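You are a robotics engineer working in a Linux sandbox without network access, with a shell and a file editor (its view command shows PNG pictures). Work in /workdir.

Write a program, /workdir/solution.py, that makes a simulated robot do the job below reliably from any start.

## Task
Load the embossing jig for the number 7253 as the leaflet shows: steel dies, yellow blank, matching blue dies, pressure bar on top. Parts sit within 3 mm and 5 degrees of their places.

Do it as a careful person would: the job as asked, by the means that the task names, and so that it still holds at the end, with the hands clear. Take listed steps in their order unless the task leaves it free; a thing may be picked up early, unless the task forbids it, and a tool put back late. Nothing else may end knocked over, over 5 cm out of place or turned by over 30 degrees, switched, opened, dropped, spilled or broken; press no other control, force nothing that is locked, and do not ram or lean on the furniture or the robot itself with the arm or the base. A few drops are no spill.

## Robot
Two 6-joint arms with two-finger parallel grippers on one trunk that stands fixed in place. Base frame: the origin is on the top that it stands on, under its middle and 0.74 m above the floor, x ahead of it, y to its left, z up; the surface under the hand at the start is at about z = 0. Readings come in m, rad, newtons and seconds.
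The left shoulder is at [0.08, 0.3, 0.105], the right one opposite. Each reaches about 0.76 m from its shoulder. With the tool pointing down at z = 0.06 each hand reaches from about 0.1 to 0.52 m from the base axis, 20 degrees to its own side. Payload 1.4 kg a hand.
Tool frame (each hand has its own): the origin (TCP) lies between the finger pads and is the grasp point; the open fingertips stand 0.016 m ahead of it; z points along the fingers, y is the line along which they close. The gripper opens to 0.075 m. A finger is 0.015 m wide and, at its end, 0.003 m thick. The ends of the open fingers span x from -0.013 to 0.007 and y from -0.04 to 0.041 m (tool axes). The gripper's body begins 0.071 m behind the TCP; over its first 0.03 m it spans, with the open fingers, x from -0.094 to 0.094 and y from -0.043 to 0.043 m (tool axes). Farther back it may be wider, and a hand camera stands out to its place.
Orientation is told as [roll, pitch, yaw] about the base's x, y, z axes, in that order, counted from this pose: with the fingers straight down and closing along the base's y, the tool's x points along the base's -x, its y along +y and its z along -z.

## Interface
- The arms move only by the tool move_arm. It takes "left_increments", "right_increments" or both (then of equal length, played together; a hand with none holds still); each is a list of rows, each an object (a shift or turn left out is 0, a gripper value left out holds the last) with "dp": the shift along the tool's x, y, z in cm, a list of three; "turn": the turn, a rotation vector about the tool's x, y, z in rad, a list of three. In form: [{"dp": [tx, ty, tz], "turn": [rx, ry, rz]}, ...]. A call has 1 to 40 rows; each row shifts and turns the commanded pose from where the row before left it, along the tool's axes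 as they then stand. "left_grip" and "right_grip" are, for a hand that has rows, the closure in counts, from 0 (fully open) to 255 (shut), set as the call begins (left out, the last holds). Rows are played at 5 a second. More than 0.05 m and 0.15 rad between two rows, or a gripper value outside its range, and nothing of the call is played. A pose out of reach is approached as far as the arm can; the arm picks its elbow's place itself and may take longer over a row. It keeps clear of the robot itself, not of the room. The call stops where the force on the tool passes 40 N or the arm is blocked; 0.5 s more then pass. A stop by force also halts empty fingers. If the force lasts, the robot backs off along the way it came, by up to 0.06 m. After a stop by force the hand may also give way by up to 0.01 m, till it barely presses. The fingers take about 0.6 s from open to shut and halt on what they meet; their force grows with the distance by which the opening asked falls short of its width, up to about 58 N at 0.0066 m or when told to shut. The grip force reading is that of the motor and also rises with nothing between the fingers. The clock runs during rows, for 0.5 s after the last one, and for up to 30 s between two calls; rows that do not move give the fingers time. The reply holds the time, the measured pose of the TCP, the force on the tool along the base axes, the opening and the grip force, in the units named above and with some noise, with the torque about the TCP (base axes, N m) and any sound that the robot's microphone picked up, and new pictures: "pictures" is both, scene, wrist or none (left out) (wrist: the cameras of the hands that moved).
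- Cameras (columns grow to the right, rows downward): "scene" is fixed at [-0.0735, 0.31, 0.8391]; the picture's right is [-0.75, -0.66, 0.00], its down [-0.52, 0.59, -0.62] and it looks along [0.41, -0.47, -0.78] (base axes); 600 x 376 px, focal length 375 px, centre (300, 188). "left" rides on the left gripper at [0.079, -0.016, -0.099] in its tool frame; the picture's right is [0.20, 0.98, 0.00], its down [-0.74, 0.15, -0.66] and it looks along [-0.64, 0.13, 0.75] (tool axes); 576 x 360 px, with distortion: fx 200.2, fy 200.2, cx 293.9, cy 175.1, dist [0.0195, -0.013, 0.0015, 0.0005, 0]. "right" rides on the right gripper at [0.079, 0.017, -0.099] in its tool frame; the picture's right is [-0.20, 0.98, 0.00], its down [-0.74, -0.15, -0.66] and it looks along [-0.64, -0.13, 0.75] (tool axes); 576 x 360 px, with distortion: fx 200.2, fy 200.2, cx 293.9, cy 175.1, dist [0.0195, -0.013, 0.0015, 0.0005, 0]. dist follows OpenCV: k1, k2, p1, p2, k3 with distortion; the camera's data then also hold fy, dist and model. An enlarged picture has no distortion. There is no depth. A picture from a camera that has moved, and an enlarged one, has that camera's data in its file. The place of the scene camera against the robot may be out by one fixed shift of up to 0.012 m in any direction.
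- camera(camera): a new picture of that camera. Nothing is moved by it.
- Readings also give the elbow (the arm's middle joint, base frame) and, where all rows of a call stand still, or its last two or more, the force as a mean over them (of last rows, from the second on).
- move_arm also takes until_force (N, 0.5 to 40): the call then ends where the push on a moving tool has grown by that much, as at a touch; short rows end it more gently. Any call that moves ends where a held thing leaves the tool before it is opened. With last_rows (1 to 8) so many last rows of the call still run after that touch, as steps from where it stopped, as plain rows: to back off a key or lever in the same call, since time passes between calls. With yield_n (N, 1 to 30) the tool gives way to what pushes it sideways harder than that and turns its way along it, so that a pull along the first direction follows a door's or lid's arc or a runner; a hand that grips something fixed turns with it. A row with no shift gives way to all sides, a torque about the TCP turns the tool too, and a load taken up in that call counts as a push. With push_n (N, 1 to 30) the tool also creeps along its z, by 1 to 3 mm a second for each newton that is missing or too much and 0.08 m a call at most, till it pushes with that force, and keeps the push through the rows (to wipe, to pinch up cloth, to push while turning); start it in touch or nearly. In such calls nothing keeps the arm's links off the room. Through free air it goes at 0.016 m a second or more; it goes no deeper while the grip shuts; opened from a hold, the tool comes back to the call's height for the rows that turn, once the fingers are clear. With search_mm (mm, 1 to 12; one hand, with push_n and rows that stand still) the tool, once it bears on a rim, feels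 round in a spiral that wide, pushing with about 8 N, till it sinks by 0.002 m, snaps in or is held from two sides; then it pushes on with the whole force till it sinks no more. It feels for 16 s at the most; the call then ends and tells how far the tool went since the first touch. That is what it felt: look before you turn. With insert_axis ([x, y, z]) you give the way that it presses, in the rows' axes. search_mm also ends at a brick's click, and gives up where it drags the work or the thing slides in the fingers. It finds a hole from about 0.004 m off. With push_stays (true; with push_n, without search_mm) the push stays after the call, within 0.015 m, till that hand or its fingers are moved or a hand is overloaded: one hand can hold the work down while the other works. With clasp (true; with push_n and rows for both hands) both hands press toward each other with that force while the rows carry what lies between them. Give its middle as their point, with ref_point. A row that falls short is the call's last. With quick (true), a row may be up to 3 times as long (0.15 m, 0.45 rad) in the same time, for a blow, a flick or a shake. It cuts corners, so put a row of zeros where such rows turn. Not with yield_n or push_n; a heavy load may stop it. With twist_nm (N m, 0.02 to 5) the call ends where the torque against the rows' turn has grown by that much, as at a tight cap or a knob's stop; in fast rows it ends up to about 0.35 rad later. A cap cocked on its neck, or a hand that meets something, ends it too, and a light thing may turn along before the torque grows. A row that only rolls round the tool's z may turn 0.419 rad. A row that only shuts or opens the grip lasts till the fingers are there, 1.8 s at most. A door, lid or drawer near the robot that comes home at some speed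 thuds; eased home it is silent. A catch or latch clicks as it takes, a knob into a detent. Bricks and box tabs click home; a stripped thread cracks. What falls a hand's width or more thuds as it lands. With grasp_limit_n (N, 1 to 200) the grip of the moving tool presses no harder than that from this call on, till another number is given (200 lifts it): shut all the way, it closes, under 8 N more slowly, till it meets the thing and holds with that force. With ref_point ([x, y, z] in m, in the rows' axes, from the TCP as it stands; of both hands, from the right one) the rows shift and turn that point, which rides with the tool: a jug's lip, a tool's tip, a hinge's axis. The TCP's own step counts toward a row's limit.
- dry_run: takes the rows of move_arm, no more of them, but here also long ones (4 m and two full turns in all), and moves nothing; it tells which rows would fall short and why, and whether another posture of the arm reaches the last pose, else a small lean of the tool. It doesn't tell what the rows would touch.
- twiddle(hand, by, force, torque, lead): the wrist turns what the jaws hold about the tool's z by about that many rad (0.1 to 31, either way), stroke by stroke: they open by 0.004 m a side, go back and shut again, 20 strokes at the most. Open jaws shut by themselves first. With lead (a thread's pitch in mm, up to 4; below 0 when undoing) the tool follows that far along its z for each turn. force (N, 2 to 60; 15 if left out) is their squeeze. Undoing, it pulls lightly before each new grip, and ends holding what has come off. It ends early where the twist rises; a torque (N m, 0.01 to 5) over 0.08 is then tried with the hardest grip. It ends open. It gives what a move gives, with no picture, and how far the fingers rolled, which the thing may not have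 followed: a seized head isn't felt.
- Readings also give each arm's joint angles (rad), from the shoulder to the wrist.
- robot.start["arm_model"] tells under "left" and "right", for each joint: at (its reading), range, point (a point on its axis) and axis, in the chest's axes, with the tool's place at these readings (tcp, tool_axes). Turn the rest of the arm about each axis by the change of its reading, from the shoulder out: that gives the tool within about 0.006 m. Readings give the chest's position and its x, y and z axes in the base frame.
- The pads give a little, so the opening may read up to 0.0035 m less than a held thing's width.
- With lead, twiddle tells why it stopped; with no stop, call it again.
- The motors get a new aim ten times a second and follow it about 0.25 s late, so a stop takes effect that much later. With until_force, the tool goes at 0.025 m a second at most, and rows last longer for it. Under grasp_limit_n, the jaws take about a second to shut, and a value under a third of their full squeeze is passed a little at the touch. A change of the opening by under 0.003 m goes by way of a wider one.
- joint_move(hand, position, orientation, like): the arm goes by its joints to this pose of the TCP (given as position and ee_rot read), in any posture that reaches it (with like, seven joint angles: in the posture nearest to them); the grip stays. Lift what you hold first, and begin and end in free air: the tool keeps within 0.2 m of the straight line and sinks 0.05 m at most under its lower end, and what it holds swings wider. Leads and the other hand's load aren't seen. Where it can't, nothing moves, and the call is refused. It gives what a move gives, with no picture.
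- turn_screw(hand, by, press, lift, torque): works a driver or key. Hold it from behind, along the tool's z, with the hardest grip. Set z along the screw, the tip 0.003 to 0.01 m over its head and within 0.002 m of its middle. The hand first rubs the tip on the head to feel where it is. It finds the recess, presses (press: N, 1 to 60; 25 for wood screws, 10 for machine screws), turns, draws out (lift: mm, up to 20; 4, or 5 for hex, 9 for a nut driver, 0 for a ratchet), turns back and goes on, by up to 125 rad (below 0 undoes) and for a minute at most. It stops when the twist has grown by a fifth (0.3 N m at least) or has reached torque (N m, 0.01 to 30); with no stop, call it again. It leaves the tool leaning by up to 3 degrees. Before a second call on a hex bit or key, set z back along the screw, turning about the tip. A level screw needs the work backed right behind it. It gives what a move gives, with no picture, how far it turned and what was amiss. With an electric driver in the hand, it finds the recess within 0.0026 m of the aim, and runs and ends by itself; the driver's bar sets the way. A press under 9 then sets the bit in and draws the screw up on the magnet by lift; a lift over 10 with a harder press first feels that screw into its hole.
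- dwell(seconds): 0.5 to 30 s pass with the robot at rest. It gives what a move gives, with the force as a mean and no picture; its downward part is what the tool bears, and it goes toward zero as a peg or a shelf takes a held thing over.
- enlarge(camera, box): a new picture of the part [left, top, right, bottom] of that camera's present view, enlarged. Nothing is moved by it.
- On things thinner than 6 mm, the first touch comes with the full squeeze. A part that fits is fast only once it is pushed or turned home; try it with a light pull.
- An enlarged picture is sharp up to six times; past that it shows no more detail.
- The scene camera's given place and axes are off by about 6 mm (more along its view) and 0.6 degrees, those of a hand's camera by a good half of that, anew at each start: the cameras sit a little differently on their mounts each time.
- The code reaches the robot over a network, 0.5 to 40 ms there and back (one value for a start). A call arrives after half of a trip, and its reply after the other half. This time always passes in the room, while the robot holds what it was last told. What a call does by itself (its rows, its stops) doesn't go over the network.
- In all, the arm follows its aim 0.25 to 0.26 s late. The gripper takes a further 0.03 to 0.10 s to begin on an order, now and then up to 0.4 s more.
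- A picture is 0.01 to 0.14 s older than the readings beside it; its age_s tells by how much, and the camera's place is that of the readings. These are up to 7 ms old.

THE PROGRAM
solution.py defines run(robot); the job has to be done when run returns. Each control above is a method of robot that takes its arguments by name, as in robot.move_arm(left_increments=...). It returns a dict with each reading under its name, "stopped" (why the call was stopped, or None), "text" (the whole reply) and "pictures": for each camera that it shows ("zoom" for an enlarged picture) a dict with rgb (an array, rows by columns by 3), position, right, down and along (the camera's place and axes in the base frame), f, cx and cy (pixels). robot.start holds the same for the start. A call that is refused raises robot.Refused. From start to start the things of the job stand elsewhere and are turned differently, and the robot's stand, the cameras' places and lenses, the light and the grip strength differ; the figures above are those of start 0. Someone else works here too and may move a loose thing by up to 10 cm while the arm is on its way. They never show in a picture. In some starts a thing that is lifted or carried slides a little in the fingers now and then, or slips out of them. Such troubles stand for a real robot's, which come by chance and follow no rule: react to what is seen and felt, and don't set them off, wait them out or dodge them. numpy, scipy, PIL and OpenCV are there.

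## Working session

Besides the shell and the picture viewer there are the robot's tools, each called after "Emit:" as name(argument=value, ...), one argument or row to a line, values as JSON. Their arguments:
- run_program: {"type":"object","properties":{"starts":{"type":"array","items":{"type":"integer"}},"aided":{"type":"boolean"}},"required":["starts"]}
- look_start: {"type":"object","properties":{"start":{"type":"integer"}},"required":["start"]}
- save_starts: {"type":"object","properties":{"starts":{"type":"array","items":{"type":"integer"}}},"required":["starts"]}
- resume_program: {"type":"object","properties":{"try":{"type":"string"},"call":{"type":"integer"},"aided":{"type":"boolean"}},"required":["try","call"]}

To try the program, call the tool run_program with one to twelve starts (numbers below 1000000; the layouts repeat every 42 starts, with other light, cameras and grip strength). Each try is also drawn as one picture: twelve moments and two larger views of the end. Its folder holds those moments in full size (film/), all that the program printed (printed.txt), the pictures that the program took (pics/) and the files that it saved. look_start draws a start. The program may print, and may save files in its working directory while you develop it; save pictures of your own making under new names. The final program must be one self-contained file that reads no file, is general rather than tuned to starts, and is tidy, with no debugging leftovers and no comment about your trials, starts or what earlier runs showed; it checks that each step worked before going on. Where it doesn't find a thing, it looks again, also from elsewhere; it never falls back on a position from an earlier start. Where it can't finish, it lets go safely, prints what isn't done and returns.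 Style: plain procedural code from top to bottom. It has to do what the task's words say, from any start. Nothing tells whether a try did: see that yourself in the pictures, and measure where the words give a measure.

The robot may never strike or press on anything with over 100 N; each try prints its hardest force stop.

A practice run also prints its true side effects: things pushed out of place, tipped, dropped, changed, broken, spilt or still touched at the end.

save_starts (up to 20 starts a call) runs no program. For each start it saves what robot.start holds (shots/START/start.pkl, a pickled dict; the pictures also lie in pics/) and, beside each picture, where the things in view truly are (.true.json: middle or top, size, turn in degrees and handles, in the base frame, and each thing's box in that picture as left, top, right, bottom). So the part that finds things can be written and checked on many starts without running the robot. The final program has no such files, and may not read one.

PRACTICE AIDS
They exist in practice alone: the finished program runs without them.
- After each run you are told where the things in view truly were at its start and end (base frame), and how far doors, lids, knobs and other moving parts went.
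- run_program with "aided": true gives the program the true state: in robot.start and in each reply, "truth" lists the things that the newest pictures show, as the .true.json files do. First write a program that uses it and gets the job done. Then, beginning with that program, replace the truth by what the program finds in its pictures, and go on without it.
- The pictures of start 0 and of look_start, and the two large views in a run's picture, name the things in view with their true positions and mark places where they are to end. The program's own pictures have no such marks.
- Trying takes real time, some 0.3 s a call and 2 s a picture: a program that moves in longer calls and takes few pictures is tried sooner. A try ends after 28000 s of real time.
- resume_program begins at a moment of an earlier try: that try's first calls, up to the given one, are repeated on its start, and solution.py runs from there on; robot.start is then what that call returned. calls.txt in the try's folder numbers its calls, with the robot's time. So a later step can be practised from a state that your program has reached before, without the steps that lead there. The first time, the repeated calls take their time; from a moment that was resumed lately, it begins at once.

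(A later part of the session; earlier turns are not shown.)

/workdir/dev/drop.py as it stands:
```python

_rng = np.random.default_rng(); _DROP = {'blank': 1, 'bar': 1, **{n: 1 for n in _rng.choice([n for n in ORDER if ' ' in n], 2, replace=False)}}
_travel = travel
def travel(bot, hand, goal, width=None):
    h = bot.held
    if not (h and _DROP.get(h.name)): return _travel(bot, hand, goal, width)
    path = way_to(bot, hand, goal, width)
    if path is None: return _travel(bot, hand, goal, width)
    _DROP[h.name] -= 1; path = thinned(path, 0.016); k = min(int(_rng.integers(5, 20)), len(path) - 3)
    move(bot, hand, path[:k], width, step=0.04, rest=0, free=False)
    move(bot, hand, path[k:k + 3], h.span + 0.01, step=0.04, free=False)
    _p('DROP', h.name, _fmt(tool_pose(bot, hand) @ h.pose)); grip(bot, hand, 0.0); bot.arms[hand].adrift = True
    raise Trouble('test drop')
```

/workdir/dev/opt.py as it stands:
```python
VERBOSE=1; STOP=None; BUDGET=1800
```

```bash
cd /workdir/dev; cat src/e_job.py
```

```text
# ---------------------------------------------------------------- looking round

ON_TABLE = [0.03, 0.03, 0.008, 0.02, 0.02, 0.3]
ANYHOW = [0.03, 0.03, 0.03, 0.08, 0.08, 0.3]
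FALLEN = [0.02, 0.02, 0.02, 0.08, 0.08, 0.08]
TUMBLED = [0.03, 0.03, 0.02, 0.25, 0.25, 0.3]
# Rounds of a search: the side to which the hand is swung, the turns of the arm's base, the hand's pitch.
ROUNDS = [(1, (1.2, 0.65, 0.1, -0.45), -0.3), (-1, (0.6, 0.1, -0.4, -0.9), -0.5), (1, (1.6, 0.9, 0.35, -0.2), -0.6)]


def rest_height(name):
    return {'jig': FEET, 'blank': BATTEN}.get(name, 0.0)


def lookout(base, side, shoulder=-0.35, pitch=-0.3):
    """A high posture with the hand swung to one side so that its camera looks down."""
    return np.array([base, shoulder, np.pi + pitch - shoulder - 1.45, 1.45, -0.62 * side, 1.57 * side])


def find_mount(bot, hand):
    """Corrects the camera's place on the hand by where it sees the two fingertips."""
    arm, rays = bot.arms[hand], {}
    for base in (0.0, 0.4, -0.3, 0.7, 0.2, -0.5, 0.55):
        swing_to(bot, hand, lookout(base * SIDE[hand], SIDE[hand]))
        tips = {side: np.array([0.006, side * (opening(bot, hand) / 2 + 0.002), 0.013]) for side in (-1, 1)}
        tool = tool_pose(bot, hand)
        view = look(bot, hand, apply(tool, [tips[-1] - [0, 0.025, 0], tips[1] + [0, 0.025, 0]]))
        for side, tip in tips.items():
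            ray = fingertip(view, apply(tool, tip))
            if ray is not None:
                rays[side] = np.eye(3) - np.outer(*[arm.mount[:3, :3] @ ray] * 2)
        if len(rays) == 2:
            place = np.linalg.solve(sum(rays.values()), sum(rays[side] @ tips[side] for side in rays))
            if np.linalg.norm(place - arm.mount[:3, 3]) < 0.016:
                arm.mount = pose(arm.mount[:3, :3], place)
                return
            rays = {}
    print(f'The {hand} camera has not seen its fingertips; its place is taken as given.')


def screens_for(bot, name):
    """The parts that may stand between a camera and this thing."""
    screens = {other: frame for other, frame in bot.things.items() if other not in (name, 'jig')}
    if name != 'jig' and 'jig' in bot.things:
        screens.update({other: bot.things['jig'] @ seat for other, seat in bot.loaded.items() if other != name})
    return {other: frame for other, frame in screens.items()
            if name not in bot.things or distance(frame, bot.things[name]) < 0.3}


def hide_stripe(bot, views, name):
    """Keeps the jig's yellow stripe from being taken for a piece of the blank."""
    for view in views if name == 'blank' and 'jig' in bot.things else []:
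        cover(view, apply(bot.things['jig'], ground((0, -0.045), (0.1, 0.005), 0.005, SIZE['jig'][2]).reshape(-1, 3)))
        view.maps['yellow'] *= view.clear


def fit_thing(bot, views, name, guess, spread, doubt, pinned=False):
    hide_stripe(bot, views, name)
    return fit(views, name, guess, spread, doubt, bot.loaded if name == 'jig' else {}, screens_for(bot, name), pinned)


def fit_around(bot, views, name, guess, spread, doubt, rings=2):
    """Fits from the guess and, as long as the fit is poor, from places ever farther round it."""
    fits = []
    for x, y in sorted(product(range(-rings, rings + 1), repeat=2), key=np.linalg.norm):
        fits.append(fit_thing(bot, views, name, guess @ pose(place=[x * doubt, y * doubt, 0]), spread, doubt))
        if fits[-1].quality > 0.62:
            break
    return max(fits, key=lambda found: found.quality)


def laid_down(view, name, frame):
    """A pose seen from afar, moved along the line of sight to the height at which the thing lies."""
    foot, z = foot_of(name, frame)[:3, 3], rest_height(name)
    ray = foot + [0, 0, stance(name, face_up(frame))[1][2]] - view.pose[:3, 3]
    return settled(name, shifted(frame, ray * (z - foot[2]) / ray[2]), z)


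def identify(view, kind, spot):
    """The name of the die that lies near a spot and its fit, or None twice."""
    _, name, guess = best_match(view, [f'{kind} {digit}' for digit in NUMBER], pose(place=spot), 0.03, range(0, 360, 8))
    agreement, name, guess = read_digit(view, kind, fit([view], name, guess, ON_TABLE, 0.005).pose)
    found = fit([view], name, guess, ON_TABLE, 0.003) if agreement > 0.65 else None
    return (name, found) if found and found.quality > 0.4 else (None, None)


def is_level(name, frame, slack=1):
    """Whether a part at this pose lies level, with any face up, on the table or on its batten."""
    foot = foot_of(name, frame)
    return tilt_of(foot) < 0.06 * slack and foot[2, 3] < rest_height(name) + 0.008 * slack


def shows(view, name, found):
    """Whether a fit is that of this part. A die must show its digit the right way round, or none if it is hidden."""
    kind, side = kind_of(name), facing(name, apply(inverse(found.pose), view.pose[:3, 3]))
    if kind not in DIES:
        return found.quality > 0.5 and (name == 'blank' or found.ends > 0.35)
    agreement, seen, frame = read_digit(view, kind, found.pose)
    if side == 0 or (side, kind) == (-1, 'steel'):
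        return found.quality > 0.6 and agreement < 0.45
    return (found.quality > 0.42 and agreement > (0.65 if face_up(frame) == 3 else 0.55) and seen == name
            and np.allclose(frame, found.pose))


def search_near(bot, hand, name, place, reach):
    """Looks round a place for a part that may have fallen over, lean on something or lie on top of it."""
    kind, (x, y), wide = kind_of(name), place[:2], reach + SIZE[kind_of(name)][1] / 2
    view = look(bot, hand, np.array(list(product((x - wide, x + wide), (y - wide, y + wide), (0.02,)))))
    others = {other: frame for other, frame in screens_for(bot, name).items() if kind_of(other) == kind}
    guesses = (tumbled_dies(view, name, np.array([x, y, 0.025]), reach, others) if kind in DIES
               else tumbled_strips(view, name, place, reach))
    fits = [fit_thing(bot, [view], name, guess, TUMBLED, 0.005) for guess in guesses]
    for _ in range(3):
        fits = sorted((found for found in fits if found.quality > 0.35), key=merit, reverse=True)
        if not fits:
            return
        middle = fits[0].pose @ middle_of(name)
        close = look(bot, hand, apply(fits[0].pose, corners(name, 0.025)))
        near = [distance(found.pose @ middle_of(name), middle) < 0.03 for found in fits]
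        finer = [fit_thing(bot, [close], name, found.pose, TUMBLED, 0.004) for found in list(compress(fits, near))[:16]]
        for found in sorted(finer, key=merit, reverse=True):
            if -0.02 < foot_of(name, found.pose)[2, 3] < 0.09 and shows(close, name, found):
                far = distance(close.pose, found.pose) > 0.3 and is_level(name, found.pose, 2)
                bot.things[name] = laid_down(close, name, found.pose) if far else found.pose
                return
        fits = list(compress(fits, np.logical_not(near)))


def merit(found):
    return found.quality + 0.3 * found.ends


def scan(bot, camera, wanted):
    """Looks for those of the wanted things that are missing in what one camera sees now; returns that view."""
    wide = look(bot, camera)
    lost = [name for name in wanted if name != 'jig' and name in bot.traces and camera in HANDS]
    for name in lost:
        if name not in bot.things and visible(wide, apply(bot.traces[name], corners(name)), {}).mean() > 0.5:
            search_near(bot, camera, name, bot.traces[name][:3, 3], 0.1)
    missing = [name for name in wanted if name not in bot.things]
    for name in [name for name in missing if name in ('jig', 'blank', 'bar')]:
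        best = 0.6
        for guess in long_guesses(wide, name, rest_height(name)):
            close = look(bot, camera, apply(guess, corners(name, 0.025)))
            for flip in (0, np.pi) if name == 'jig' else (0,):
                found = fit_thing(bot, [close], name, guess @ pose(rz(flip)), ANYHOW, 0.012)
                if found.quality > best and (name != 'jig' or shows_stripe(close, found.pose)):
                    best, bot.things[name] = found.quality, laid_down(wide, name, found.pose)
    for kind in sorted({kind_of(name) for name in missing} & set(DIES)):
        for spot in die_spots(wide, kind):
            known = [frame[:3, 3] for name, frame in bot.things.items() if kind_of(name) in DIES]
            if any(np.linalg.norm(place[:2] - spot[:2]) < 0.035 for place in known) or is_dud(bot, spot):
                continue
            close = look(bot, camera, spot + np.array(list(product((-0.055, 0.055), (-0.055, 0.055), (0.01,)))))
            name, found = identify(close, kind, spot)
            if name and name not in bot.loaded:
                bot.things[name] = laid_down(close, name, found.pose)
            else:
                bot.duds.append(spot)
                for name in lost:
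                    if name not in bot.things and distance(bot.traces[name], pose(place=spot)) < 0.3:
                        search_near(bot, camera, name, spot, 0.025)
            if all(name in bot.things for name in missing if kind_of(name) == kind):
                break
    return wide


def is_dud(bot, spot):
    """Whether a spot is on the robot or has twice been looked at in vain."""
    on_robot = np.linalg.norm(spot) < 0.06 or (spot[0] < 0.1 and 0.17 < abs(spot[1]) < 0.43)
    return on_robot or sum(np.linalg.norm(dud - spot) < 0.025 for dud in bot.duds) > 1


def sweep(bot, wanted, thorough=False):
    """Looks over the table from above, hand after hand, and with the scene camera; returns the hands' views."""
    views = []
    for side, bases, pitch in ROUNDS:
        bot.duds = []
        for hand in HANDS:
            park(bot, other_hand(hand))
            rise(bot, hand)
            from_afar = {name: bot.things.pop(name) for name in wanted
                         if thorough and name in bot.things and radius_of(hand, bot.things[name]) + 0.15
                         < radius_of(other_hand(hand), bot.things[name])}
            for base in bases:
                swing_to(bot, hand, lookout(base * SIDE[hand], side * SIDE[hand], pitch=pitch))
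                views.append(scan(bot, hand, wanted))
                if not thorough and all(name in bot.things for name in wanted):
                    return views
            bot.things = {**from_afar, **bot.things}
        if not all(name in bot.things for name in wanted):
            scan(bot, 'scene', wanted)
        if all(name in bot.things for name in wanted):
            break
    return views


def aim_at(bot, hand, point, side, shoulder):
    """Swings the hand to a high posture from which its camera looks at a point."""
    options = []
    for base, pitch, tilt in product(np.arange(-1.0, 1.3, 0.1), (-0.25, -0.45, -0.65), (0.35, 0.6, 0.85)):
        joints = lookout(base * SIDE[hand], side * SIDE[hand], shoulder, pitch)
        joints[4] = np.sign(joints[4]) * tilt
        tool = forward(hand, joints)
        seen = apply(inverse(tool @ bot.arms[hand].mount), point)
        if tool[2, 3] > 0.3 and np.linalg.norm(tool[:2, 3]) > 0.17:
            options.append((np.linalg.norm(unit(seen) - [0, -0.33, 0.94]) + 0.5 * seen[2], tuple(joints)))
    swing_to(bot, hand, np.array(min(options)[1]))


def look_from_above(bot, name, frame, side):
    """Looks for a thing at this pose with the nearer hand."""
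    hand = nearer_hand(frame)
    park(bot, other_hand(hand))
    rise(bot, hand)
    aim_at(bot, hand, frame[:3, 3], side, 0.0)
    scan(bot, hand, [name])


def find(bot, name):
    """Seeks a missing thing from where the hands are, then over its last known place, then all over the table."""
    for hand in HANDS:
        if name not in bot.things and not bot.arms[hand].parked:
            scan(bot, hand, [name])
    for side in (1, -1):
        if name not in bot.things and name in bot.traces:
            look_from_above(bot, name, bot.traces[name], side)
    if name not in bot.things:
        scan(bot, 'scene', [name])
    if name not in bot.things:
        sweep(bot, [name])
    if name not in bot.things:
        raise Trouble(f'the {name} is nowhere to be seen')


def look_again(bot, name, side):
    """Measures a part anew, and cuts down the room that was left to the leaflet beside it."""
    frame = bot.things[name]
    near = (np.linalg.norm(FLOOR - frame[:3, 3], axis=2) < 0.2) & (FLOOR[..., 0] > 0.2)
    bot.floor[near & (0.03 < bot.floor) & (bot.floor < 0.28)] *= 0.8
    forget(bot, name)
    look_from_above(bot, name, frame, side)


def calibrate(bot, hand):
    """Learns the arm's joint errors from views of the jig out of several high postures."""
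    for side, shoulder in ((1, -0.45), (1, 0.15), (-1, 0.0), (-1, -0.45)):
        aim_at(bot, hand, bot.things['jig'][:3, 3], side, shoulder)
        known = bot.things['jig']
        guess = min(long_guesses(look(bot, hand), 'jig', FEET), key=lambda frame: distance(frame, known), default=known)
        guess = guess @ pose(rz(np.pi * (np.cos(yaw_of(guess) - yaw_of(known)) < 0)))
        close = look(bot, hand, apply(guess, corners('jig', 0.025)))
        found = fit_around(bot, [close], 'jig', best_match(close, ['jig'], guess, 0.04, range(-8, 9, 2))[2], ANYHOW, 0.012, 1)
        if found.quality > 0.6:
            bot.things['jig'] = learn(bot, hand, 'jig', found, FEET)
    park(bot, hand)


def survey(bot):
    """Finds the jig, calibrates both arms on it, then finds the parts and maps all else."""
    for hand in HANDS:
        rise(bot, hand)
        find_mount(bot, hand)
        park(bot, hand)
    find(bot, 'jig')
    for hand in HANDS:
        calibrate(bot, hand)
    map_floor(bot, sweep(bot, ORDER, thorough=True))
    return True
```

```bash
cd /workdir/dev; cat src/f_run.py; cat dbg.py
```

```text
# ---------------------------------------------------------------- picking up

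ON_PINS = [0.004, 0.004, 0.004, 0.04, 0.04, 0.04]
# Where a part may have got to in the fingers: shifts along the tool's x and z, and a turn about its y.
SLIDES = [(-0.008, 0, 0), (0.008, 0, 0), (0, 0.005, 0)] + [(0, 0, turn) for turn in (-0.15, 0.15, -0.3, 0.3, -0.5, 0.5)]


def sight(bot, hand, name, first=False):
    """Measures a part from close by."""
    guess = bot.things[name]
    view = look(bot, hand, apply(guess, corners(name, 0.025 if first else 0.01)))
    spread, guesses = FALLEN if face_up(guess) != 3 else ON_TABLE if is_level(name, guess) else TUMBLED, [guess]
    if first:
        turns = range(-24, 25, 8) if kind_of(name) in DIES else range(-6, 7, 2)
        guesses = [best_match(view, [name], raised(guess, z), 0.035, turns)[2] for z in (0, -0.012, 0.012)]
    found = max([fit_around(bot, [view], name, frame, spread, 0.007 if first else 0.004, 1 - first) for frame in guesses],
                key=lambda found: found.quality)
    if not (shows(view, name, found) if first else found.quality > 0.42):
        forget(bot, name)
        raise Trouble(f'the {name} does not lie where it was seen')
    bot.traces.pop(name, None)
    frame, z = found.pose, rest_height(name) if found.pose[2, 3] > rest_height(name) / 2 else 0
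    if first and is_level(name, frame) and face_up(frame) == 3 and name != 'bar':
        frame = learn(bot, hand, name, found, z)
    bot.things[name] = settled(name, frame, foot_of(name, frame)[2, 3]) if is_level(name, frame) else frame


def squared(name, held):
    """A part's pose in the tool's frame, set square and central between the pads, and how far it may be off that."""
    axis = held[:3, abs(held[1, :3]).argmax()]
    turn = np.cross(axis * np.sign(axis[1]), [0, 1, 0]) * ([0, 0, 1] if name == 'blank' else 1)
    axes, middle = rotation(turn) @ held[:3, :3], (held @ middle_of(name))[:3, 3]
    shifts = [0.04, 0.002, 0.012] if name == 'bar' else [0.006, 0.0007, 0.004]
    turns = [0.04 if name == 'blank' else 0.01, 0.08, 0.01]
    return (pose(axes, middle * [1, 0, 1]) @ inverse(middle_of(name)),
            np.sqrt(np.square([shifts, turns]) @ axes ** 2).ravel())


def check_hold(bot):
    """Gives the held part up for lost if the fingers have closed past its width."""
    held = bot.held
    if held and opening(bot, held.hand) < min(held.span, SIZE[kind_of(held.name)][0]) - 0.008:
        bot.held, bot.things[held.name] = None, tool_pose(bot, held.hand) @ held.pose
        forget(bot, held.name)
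        grip(bot, held.hand, OPEN if tool_pose(bot, held.hand)[2, 3] > 0.1 else held.span + 0.007)
        raise Trouble(f'the {held.name} has slipped out of the fingers')


def see_held(bot, view=None, pinned=False):
    """Measures how the part lies in the fingers; returns whether it could be made out."""
    check_hold(bot)
    held, tool = bot.held, tool_pose(bot, bot.held.hand)
    views = [view or look(bot, held.hand, apply(tool @ held.pose, corners(held.name, 0.015)))]
    if held.name == 'bar':
        holes, middle = apply(held.pose, [[0, y, SIZE['bar'][2]] for y, _ in HOLES['bar']]), held.pose[:3, 3]
        hole = holes[holes[:, 0].argmin()]
        views += [look(bot, held.hand, apply(tool, [point])) for point in (hole, middle + 0.6 * (middle - hole))]
    hide_stripe(bot, views, held.name)
    guess, spread = squared(held.name, held.pose)
    if pinned and held.name == 'bar':
        spread[1] = 0.0005
    best = fit(views, held.name, tool @ guess, spread, 0.006 if held.name == 'bar' else 0.004, pinned=pinned)
    others = [held.gripped] * int(best.quality < 0.75 and not (pinned and held.name == 'bar'))
    others += [pose(ry(turn), [0 if pinned else x, 0, z]) @ guess for x, z, turn in SLIDES if best.quality < 0.6]
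    for other in others:
        found = fit(views, held.name, tool @ other, spread, 0.005, pinned=pinned)
        best = found if found.quality > best.quality + 0.03 else best
    if best.quality > 0.35:
        held.pose = inverse(tool) @ best.pose
    return best.quality > 0.35


def push(bot, name, hand, stroke, shift):
    """Pushes a die along the table. The stroke goes in short steps, so that the arm learns the load."""
    planned = bot.things[name]
    park(bot, other_hand(hand))
    over = pose(stroke[0][:3, :3], (planned @ middle_of(name))[:3, 3] + [0, 0, 0.05] - 0.02 * stroke[0][:3, 0])
    travel(bot, hand, within_reach(bot, hand, shifted(over, -0.015 * over[:3, 2])), 0.0)
    sight(bot, hand, name, first=True)
    check_unmoved(bot, name, planned)
    stroke = [shifted(tool, (foot_of(name, bot.things[name]) - foot_of(name, planned))[:3, 3]) for tool in stroke]
    move(bot, hand, [within_reach(bot, hand, raised(stroke[0], 0.025))], step=0.008)
    lower(bot, hand, raised(stroke[0], 0.001), 0.005)
    bot.things[name] = shifted(bot.things[name], shift)
    forget(bot, name)
    trim = bot.arms[hand].trim
    for tool in stroke[1:]:
        move(bot, hand, [raised(tool, -0.003)], step=0.003)
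    bot.arms[hand].trim = trim
    move(bot, hand, [stroke[-2]], step=0.003)
    lift(bot, hand, 0.06)
    grip(bot, hand, OPEN)


def check_unmoved(bot, name, planned):
    if distance(bot.things[name], planned) > 0.03 or np.linalg.norm(turn_of(inverse(planned) @ bot.things[name])) > 0.2:
        raise Trouble(f'the {name} has been moved')


def approach(bot, hand, name, grasp):
    """Takes the hand over the part and looks at it."""
    planned = bot.things[name]
    bot.tried.append((name, hand, id(grasp)))
    travel(bot, hand, viewpoint(bot, hand, name, grasp), grasp.wide)
    sight(bot, hand, name, first=True)
    check_unmoved(bot, name, planned)


def pick(bot, hand, name, grasp):
    def above(height):
        return bot.things[name] @ shifted(grasp.tool, height * grasp.up)

    if kind_of(name) not in DIES:
        travel(bot, hand, within_reach(bot, hand, above(0.035)))
        sight(bot, hand, name)
    for height in (0.018 if abs(face_up(bot.things[name])) == 3 else 0.03, 0.001, 0, 0):
        if tool_pose(bot, hand)[2, 3] < above(height)[2, 3] + 0.001:
            move(bot, hand, [above(height + 0.008)], step=0.005)
        lower(bot, hand, above(height), 0.005, bot.things[name][:3, :3] @ grasp.up)
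        sight(bot, hand, name)
        miss = (inverse(bot.things[name]) @ tool_pose(bot, hand) - grasp.tool)[:3, 3]
        high, aside = miss @ grasp.up, np.linalg.norm(np.cross(miss, grasp.up))
        if aside < 0.0035 and -0.003 < high < 0.0015:
            break
    if aside > 0.007 or abs(high) > 0.004:
        bot.tried += [(name, hand, id(other)) for other in grasps(kind_of(name), face_up(bot.things[name]))
                      if other.spot == grasp.spot]
        raise Trouble(f'the fingers have not got down beside the {name}')
    in_tool = inverse(tool_pose(bot, hand)) @ bot.things[name]
    if grasp.shallow:
        move(bot, hand, [above(-0.005)], step=0.002, rest=2, free=False)
    grip(bot, hand, 0.0, grasp_limit_n=30 if name == 'blank' else 200)
    if not -min(0.0045, grasp.span / 6) < opening(bot, hand) - grasp.span < 0.003:
        grip(bot, hand, grasp.wide)
        raise Trouble(f'the fingers have missed the {name}')
    if name == 'blank' and is_level(name, bot.things[name]) and bot.things[name][2, 3] > BATTEN / 2:
        stamp(bot.floor, apply(bot.things[name], np.c_[rectangle(0.024, 0.16), np.zeros(4)]), BATTEN)
    gripped = squared(name, in_tool)[0]
    bot.held = SimpleNamespace(name=name, hand=hand, pose=gripped, gripped=gripped, span=grasp.span, tries=0)
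    lift(bot, hand, 0.028)


# ---------------------------------------------------------------- putting down

# Offsets, along the tool's x and y and in units of the part's play, for one attempt on the pins after another.
ATTEMPTS = [(0, 0), (0, 0), (1, 0), (-1, 0), (0, 0), (0, 0.8), (0, -0.8), (2, 0), (-2, 0)]


def let_go(bot, extra):
    """Opens the fingers by a little and takes them up and away; a finger that is under the part is drawn out first."""
    held = bot.held
    move(bot, held.hand, [raised(tool_pose(bot, held.hand), -0.0005)], free=False)
    bot.things[held.name] = tool_pose(bot, held.hand) @ held.pose
    tool = tool_pose(bot, held.hand)
    grip(bot, held.hand, opening(bot, held.hand) + extra * (1 - abs(tool[2, 1])))
    bot.held = None
    if abs(tool[2, 1]) > 0.5:
        move(bot, held.hand, [shifted(tool, -0.025 * tool[:3, 2])], step=0.005)
    lift(bot, held.hand, 0.035)


def set_aside(bot):
    """Puts the held part on a free place of the table from which it can go on to the jig."""
    held, refused = bot.held, []
    _, tilted, rest = laying(held.name, held.pose)
    for place in resting_places(bot, held.hand, held.name, held.pose)[:200]:
        if len(refused) > 5:
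            break
        if any(distance(place, other) < 0.06 for other in refused):
            continue
        tool = place @ tilted @ inverse(held.pose)
        path = route(bot, held.hand, tool_pose(bot, held.hand), raised(tool, 0.035), held.span, held.name, held.pose)
        refused.append(place)
        if not path or not clear_of_robot(bot, held.hand, [path + [tool]], 0.012 - 0.006 * max(held.tries - 4, 0)):
            continue
        travel(bot, held.hand, path[-1])
        see_held(bot)
        tool = place @ tilted @ inverse(held.pose)
        lower(bot, held.hand, raised(tool, 0.01), 0.009)
        sink(bot, held.hand, raised(tool, -0.008))
        if tool_pose(bot, held.hand)[2, 3] > tool[2, 3] + 0.01:
            lift(bot, held.hand, 0.03)
            continue
        let_go(bot, 0.016)
        bot.things[held.name] = settled(held.name, bot.things[held.name] @ inverse(tilted) @ rest, 0)
        return
    raise Trouble(f'there is no free place for the {held.name}')


def see_work(bot, hand, name, frame, doubt):
    """Measures the jig, with a part at this pose on or over it; returns the view of the part."""
    views = [look(bot, hand, apply(frame, corners(name, 0.018))),
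             look(bot, hand, apply(bot.things['jig'], corners('jig', 0.015)))]
    bot.things[name] = frame
    found = fit_around(bot, views, 'jig', bot.things['jig'], [0.015, 0.015, 0.006, 0.02, 0.02, 0.04], doubt)
    if found.quality < 0.45:
        forget(bot, 'jig')
        raise Trouble('the jig does not stand where it was seen')
    bot.traces.pop('jig', None)
    bot.things['jig'] = learn(bot, hand, 'jig', found, FEET) if doubt > 0.005 else found.pose
    views[0].pose = tool_pose(bot, hand) @ bot.arms[hand].mount
    return views[0]


def ends_in_jig(bot, name, frame):
    """Where the holes of a part at this pose, or the blank's edges by the outer pins, lie in the jig's frame."""
    ends = [(x, y, 0) for y in (0.08, -0.08) for x in (0.0225, -0.0225)]
    return apply(inverse(bot.things['jig']) @ frame, ends if name == 'blank' else [(0, y, 0) for y, _ in HOLES[kind_of(name)]])


def see_both(bot, doubt=0.004, pinned=False):
    """Measures the jig and the held part; returns the heights of the part's two ends in the jig's frame."""
    check_hold(bot)
    held = bot.held
    if not see_held(bot, see_work(bot, held.hand, held.name, tool_pose(bot, held.hand) @ held.pose, doubt), pinned):
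        raise Trouble(f'the {held.name} cannot be made out in the fingers')
    return ends_in_jig(bot, held.name, tool_pose(bot, held.hand) @ held.pose)[:, 2].reshape(2, -1).min(1)


def pass_tops(bot, slot, top):
    """Steers the held part by sight past the tops of the pins or posts at this height."""
    held = bot.held
    name, hand, play_of = held.name, held.hand, [0.0011 if kind_of(held.name) in DIES else 0.0022, 0.0011]
    for attempt in ATTEMPTS:
        offset = pose(place=tool_pose(bot, hand)[:3, :2] @ np.multiply(attempt, play_of) * [1, 1, 0])
        lower(bot, hand, offset @ over_slot(bot, name, slot, held.pose, top + 0.008), 0.003)
        see_both(bot)
        lower(bot, hand, offset @ over_slot(bot, name, slot, held.pose, top + 0.002), 0.002)
        move(bot, hand, [offset @ over_slot(bot, name, slot, held.pose, top - 0.008)], step=0.002, rest=2, free=False)
        height = see_both(bot, pinned=True).max()
        if height < top - 0.0035:
            return
        lift(bot, hand, top + HOVER - height)
    raise Trouble(f'the {name} does not find its way over the pins')


def insert(bot, slot):
    """Brings the held part over its pins, lowers it to its seat and lets go."""
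    held = bot.held
    travel(bot, held.hand, over_slot(bot, held.name, slot, held.pose))
    see_both(bot, 0.012)
    if slot_for(bot, held.hand, held.name, held.pose, 0.01) is None:
        raise Trouble(f'the {held.name} has turned too far in the fingers')
    for top in tops_for(held.name):
        pass_tops(bot, slot, top)
    for short in (0.003, 0.005, 0.008):
        sink(bot, held.hand, over_slot(bot, held.name, slot, held.pose, slot[2, 3] - 0.001))
        if see_both(bot, pinned=True).mean() < slot[2, 3] + short + 0.003 * (held.name == 'blank'):
            return let_go(bot, 0.007)
        move(bot, held.hand, [raised(tool_pose(bot, held.hand), 0.003)], step=0.002, free=False)
    raise Trouble(f'the {held.name} sticks on the pins')


def sits(bot, hand, name):
    """Whether a part is seen to sit in its place; if so, it is noted as loaded."""
    slot = min(slots(name), key=lambda slot: abs(wrap(yaw_of(inverse(bot.things[name]) @ bot.things['jig'] @ slot))))
    if distance(bot.things[name], bot.things['jig'] @ slot) > 0.02:
        return False
    view = see_work(bot, hand, name, bot.things[name], 0.008)
    found = max((fit_thing(bot, [view], name, guess, ON_PINS, 0.006, pinned=True)
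                 for guess in (bot.things[name], bot.things['jig'] @ slot)), key=lambda found: found.quality)
    off = ends_in_jig(bot, name, found.pose) - ends_in_jig(bot, name, bot.things['jig'] @ slot)
    if found.quality < 0.35 or abs(off).max() > (0.0035 if kind_of(name) in DIES else 0.007):
        return False
    bot.loaded[name] = slot
    del bot.things[name]
    return True


# ---------------------------------------------------------------- the job

def back_off(bot):
    """After a trouble: takes a hand that is low up and away."""
    try:
        check_hold(bot)
    except Trouble as trouble:
        print(f'{trouble}.'.capitalize())
    for hand in HANDS:
        if not bot.arms[hand].parked and tool_pose(bot, hand)[2, 3] < 0.1:
            lift(bot, hand, min(0.12 - tool_pose(bot, hand)[2, 3], 0.06))


def try_loading(bot, name, goes):
    """One go at taking a part toward its place in the jig; returns whether it sits there."""
    find(bot, 'jig')
    if not bot.held:
        find(bot, name)
        choice = choose_grasp(bot, name)
        awkward = choice is None or (goes < 7 and radius_of(choice[0], bot.things[name]) > FAR)
        stroke = choose_push(bot, name) if awkward and kind_of(name) in DIES else None
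        if stroke:
            push(bot, name, *stroke)
            return False
        if choice is None:
            look_again(bot, name, (-1) ** goes)
            raise Trouble(f'no hand can take the {name} where it lies')
        hand, grasp = choice
        approach(bot, hand, name, grasp)
        if sits(bot, hand, name):
            return True
        pick(bot, hand, name, grasp)
    hand, bot.held.tries = bot.held.hand, bot.held.tries + 1
    place = slot_for(bot, hand, name, bot.held.pose) if see_held(bot) and bot.held.tries < 4 else None
    if place is None:
        set_aside(bot)
        return False
    insert(bot, place[1])
    if sits(bot, hand, name):
        return True
    forget(bot, name)
    raise Trouble(f'the {name} does not sit in its place')


def attempt(bot, step, *arguments):
    """Runs a step and returns its result; after a trouble it backs off and returns None."""
    try:
        return step(bot, *arguments)
    except (Trouble, bot.robot.Refused) as trouble:
        print(f'{trouble}.'.capitalize())
    if step is not back_off:
        attempt(bot, back_off)
    return None


def load(bot, name):
    return any(attempt(bot, try_loading, name, goes) for goes in range(18))


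def put_down_anywhere(bot):
    held = bot.held
    sink(bot, held.hand, raised(tool_pose(bot, held.hand), -0.01 - (tool_pose(bot, held.hand) @ held.pose)[2, 3]))
    let_go(bot, 0.016)


def run(robot):
    bot = new_bot(robot)
    if any(attempt(bot, survey) for _ in range(3)):
        for name in ORDER:
            if not load(bot, name):
                break
    for step in (set_aside, put_down_anywhere):
        if bot.held:
            attempt(bot, step)
    for hand in HANDS:
        attempt(bot, park, hand)
    missing = [name for name in ORDER if name not in bot.loaded]
    print('Not done: ' + ', '.join(missing) + '.' if missing else 'The jig is loaded.')


# ======================= development wrapper =======================
import pickle as _pk, time as _tm, traceback as _tb, os as _os, sys as _sys
np.set_printoptions(precision=1, suppress=True, linewidth=170)
BUDGET = 1500
_D = SimpleNamespace(calls=0, c0=0, n=0, bot=None, t0=_tm.time(), truth={}, log=[])
_print = print
def _p(*a):
    with open('dbg.txt', 'a') as f: _print('[%3d %4.0f]' % (_D.calls, _tm.time() - _D.t0), *a, file=f)
def print(*a): _p('!!', *a); _print('[%d]' % _D.calls, *a)
def _fmt(T): return '%s r%s y%.1f' % (1000 * T[:3, 3], np.degrees([-T[1, 2], T[0, 2]]), np.degrees(yaw_of(T)))
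class _R:
    def __init__(s, r): s.r = r; s.start = r.start; s.Refused = r.Refused
    def __getattr__(s, k):
        f = getattr(s.r, k)
        def g(**a):
            if _D.calls - _D.c0 > BUDGET: _p('BUDGET'); raise SystemExit
            _D.calls += 1; o = f(**a)
            if o.get('truth'): _D.last_truth = o['truth']
            if k == 'dry_run' and 'short' in o['text']: _p('dry', o['text'][:200])
            if k == 'move_arm' and ('sound' in o['text'] or 'short' in o['text'] or o['stopped']): _p('MOVE', o['stopped'], [l for l in o['text'].split('\n') if 'sound' in l or 'short' in l or 'stopped' in l])
            return o
        return g
_play = play
def play(bot, hand, rows, width=None, **o):
    try: _play(bot, hand, rows, width, **o)
    finally: _D.log.append(('move', dict(id=_D.calls, hand=hand, rows=len(rows), cmd=joints_for(hand, bot.arms[hand].command), q=read_joints(bot, hand), F=bot.reading[hand + '_contact_force'], w=opening(bot, hand), t=bot.reading['time_s'], by=_sys._getframe(2).f_code.co_name)))
_anchor = anchor
def anchor(bot, hand):
    a = bot.arms[hand]; c, t = a.command, a.trim; _anchor(bot, hand); _p(' anchor', hand, 'REFUSED' if a.adrift else '', 1000 * (c - a.command)[:3, 3], np.degrees(t), _sys._getframe(2).f_code.co_name)
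_look = look
def look(bot, camera, points=None):
    v = _look(bot, camera, points); v.id = _D.calls; v.camera = camera
    d = dict(vars(v)); d.pop('maps'); d['rgb'] = cv2.imencode('.jpg', v.rgb.astype(np.uint8), [cv2.IMWRITE_JPEG_QUALITY, 98, cv2.IMWRITE_JPEG_SAMPLING_FACTOR, cv2.IMWRITE_JPEG_SAMPLING_FACTOR_444])[1]; d['clear'] = cv2.imencode('.png', v.clear.astype(np.uint8))[1]
    d['truth'] = getattr(_D, 'last_truth', None); d['cast'] = bot.lenses[camera].cast.copy()
    if camera in HANDS: d.update(tool=tool_pose(bot, camera), q=read_joints(bot, camera), side=bot.arms[camera].side.copy(), width=opening(bot, camera))
    _D.log.append(('view', d)); return v
_fit = fit
def fit(views, name, guess, spread, doubt, riders={}, screens={}, pinned=False):
    f = _fit(views, name, guess, spread, doubt, riders, screens, pinned)
    _D.log.append(('fit', dict(views=[v.id for v in views], poses=[v.pose.copy() for v in views], name=name, guess=guess, spread=spread, doubt=doubt, riders=dict(riders), screens=dict(screens), pinned=pinned, pose=f.pose, quality=f.quality, by=[n for n in (_sys._getframe(i).f_code.co_name for i in (2, 3, 4, 5)) if n not in ('fit_thing', 'fit_around', '<listcomp>')][0], error=getattr(f, 'error', None))))
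    if VERBOSE > 1: _p('   fit', name, 'q%.2f' % f.quality, getattr(f, 'count', 0), _fmt(f.pose), 'moved', 1000 * (f.pose - guess)[:3, 3])
    return f
_KIND = {'steel': 'steel die', 'blue': 'nylon die', 'blank': 'plate blank', 'bar': 'pressure bar', 'jig': 'embossing jig'}
def _true(name, T):
    t = getattr(_D, 'last_truth', None)
    if isinstance(t, dict): t = t.get('things')
    c = [x for x in t or [] if x['name'] == _KIND[kind_of(name)]]
    if not c: return ''
    x = min(c, key=lambda x: np.linalg.norm(np.array(x['centre']) - T[:3, 3]))
    return 'TRUE[%d %d z%d y%d t%d]' % (1000 * x['centre'][0], 1000 * x['centre'][1], 1000 * x['foot_top_z'][0], x['yaw'], x['tilt'])
def _wrap(name, after):
    f = globals()[name]
    def g(*a, **k):
        r = f(*a, **k); after(r, *a, **k); return r
    globals()[name] = g
VERBOSE = 1
_wrap('find_mount', lambda r, b, h: _p('mount', h, 1000 * b.arms[h].mount[:3, 3]))
_wrap('calibrate', lambda r, b, h: _p('calib', h, np.degrees(b.model[11 * HANDS.index(h):][:8]), 1000 * arm_shift(b.model, h), _fmt(b.things['jig'])))
_wrap('choose_grasp', lambda r, b, n: r and _p('GRASP', n, r[0], 'cost %.1f span %.0f' % (r[1].cost, r[1].span * 1000), 'z-axis', 100 * r[1].tool[:3, 2], 'at', _fmt(b.things[n])))
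_wrap('choose_push', lambda r, b, n: r and _p('PUSH', n, r[0], 'z-axis', 100 * r[1][0][:3, 2], 'x', 100 * r[1][0][:3, 0], 'n', len(r[1]), 'shift', 1000 * r[2], 'at', _fmt(b.things[n])))
_wrap('see_held', lambda r, b, v=None, p=0: None if v is not None else _p(' held', 1000 * b.held.pose[:3, 3], 'n', np.round(100 * b.held.pose[:3, 2]), r, 'w%.1f' % (1000 * opening(b, b.held.hand))))
def _both(r, b, d=0, pinned=0):
    T = inverse(b.things['jig']) @ tool_pose(b, b.held.hand) @ b.held.pose
    s = min(slots(b.held.name), key=lambda s: np.linalg.norm(s[:2, :2] - T[:2, :2])); fs = [e for k, e in _D.log[-60:] if k == 'fit' and e['views'][0] >= _D.calls - 3]
    _p(' both z', 1000 * r, 'rel', _fmt(inverse(s) @ T), 'q', *['%.2f' % max(e['quality'] for e in fs if e['name'] == n) for n in ('jig', b.held.name)], 'Fz %.0f' % b.reading[b.held.hand + '_contact_force'][2], 'in', 1000 * b.held.pose[:3, 3], _true(b.held.name, tool_pose(b, b.held.hand) @ b.held.pose))
_wrap('see_both', _both)
_wrap('sight', lambda r, b, h, n, first=False: _p(' sight', _fmt(b.things[n]), _true(n, b.things[n]), 'tool', 1000 * (inverse(b.things[n]) @ tool_pose(b, h))[:3, 3], 'q%.2f' % _D.log[-1][1]['quality']))
_wrap('set_aside', lambda r, b: _p(' aside'))
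_wrap('sits', lambda r, b, h, n: r and _p('SEATED', n, _fmt(inverse(b.things['jig'] @ b.loaded[n]) @ max(_D.log[-2:], key=lambda e: e[1]['quality'])[1]['pose']), 'q%.2f' % _D.log[-1][1]['quality'], 'jig', _fmt(b.things['jig']), _true('jig', b.things['jig'])))
_wrap('search_near', lambda r, b, c, n, *a: _p(' NEAR', c, n, *((_fmt(b.things[n]), 'tilt %.0f' % np.degrees(tilt_of(b.things[n])), _true(n, b.things[n])) if n in b.things else ('none', _true(n, b.traces[n]))), 'q%.2f' % _D.log[-1][1]['quality']))
def _state(bot, tag):
    d = dict(vars(bot)); d['robot'] = None; d['reading'] = {k: v for k, v in bot.reading.items() if k != 'pictures'}; d['tried'] = []
    _pk.dump((d, _D.calls), open('state_%s.pkl' % tag.replace(' ', ''), 'wb'))
_wrap('new_bot', lambda r, x: setattr(_D, 'bot', r))
def _after_survey(r, b):
    for n, T in b.things.items(): _p('  thing', n, _fmt(T)) if VERBOSE > 0 else None
    _p('survey found', len(b.things)); cv2.imwrite('floor.png', np.clip(obstacles(b, [], 0) * 2500, 0, 255).astype(np.uint8).T[::-1, ::-1])
_wrap('survey', _after_survey)
_load = load
def load(bot, name):
    if name in bot.loaded: return True
    if STOP == name: raise SystemExit
    _state(bot, name); _p('=== LOAD', name, 'call', _D.calls); return _load(bot, name)
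_run = run
RESUME = None; STOP = None
def run(robot):
    global new_bot, survey
    robot = _R(robot); _D.t0 = _tm.time()
    if RESUME:
        d, _D.calls = _pk.load(open(RESUME, 'rb')); bot = SimpleNamespace(**d); bot.robot = robot; _D.bot = bot; _D.c0 = _D.calls
        new_bot = lambda r: bot; survey = lambda b: True
    try: _run(robot)
    except SystemExit: pass
    except Exception: print(_tb.format_exc())
    _p('end'); _state(_D.bot, 'end'); _pk.dump(_D.log, open('log.pkl', 'wb'))
```

```bash
cd /workdir/dev; sed -i "s/found.ends > 0.35)/found.ends > 0.3)/" src/e_job.py; ./build.sh dbg.py opt.py drop.py; python -c "import ast;ast.parse(open('/workdir/solution.py').read())"; cp -r src src_v9
```

```text
(no output)
```

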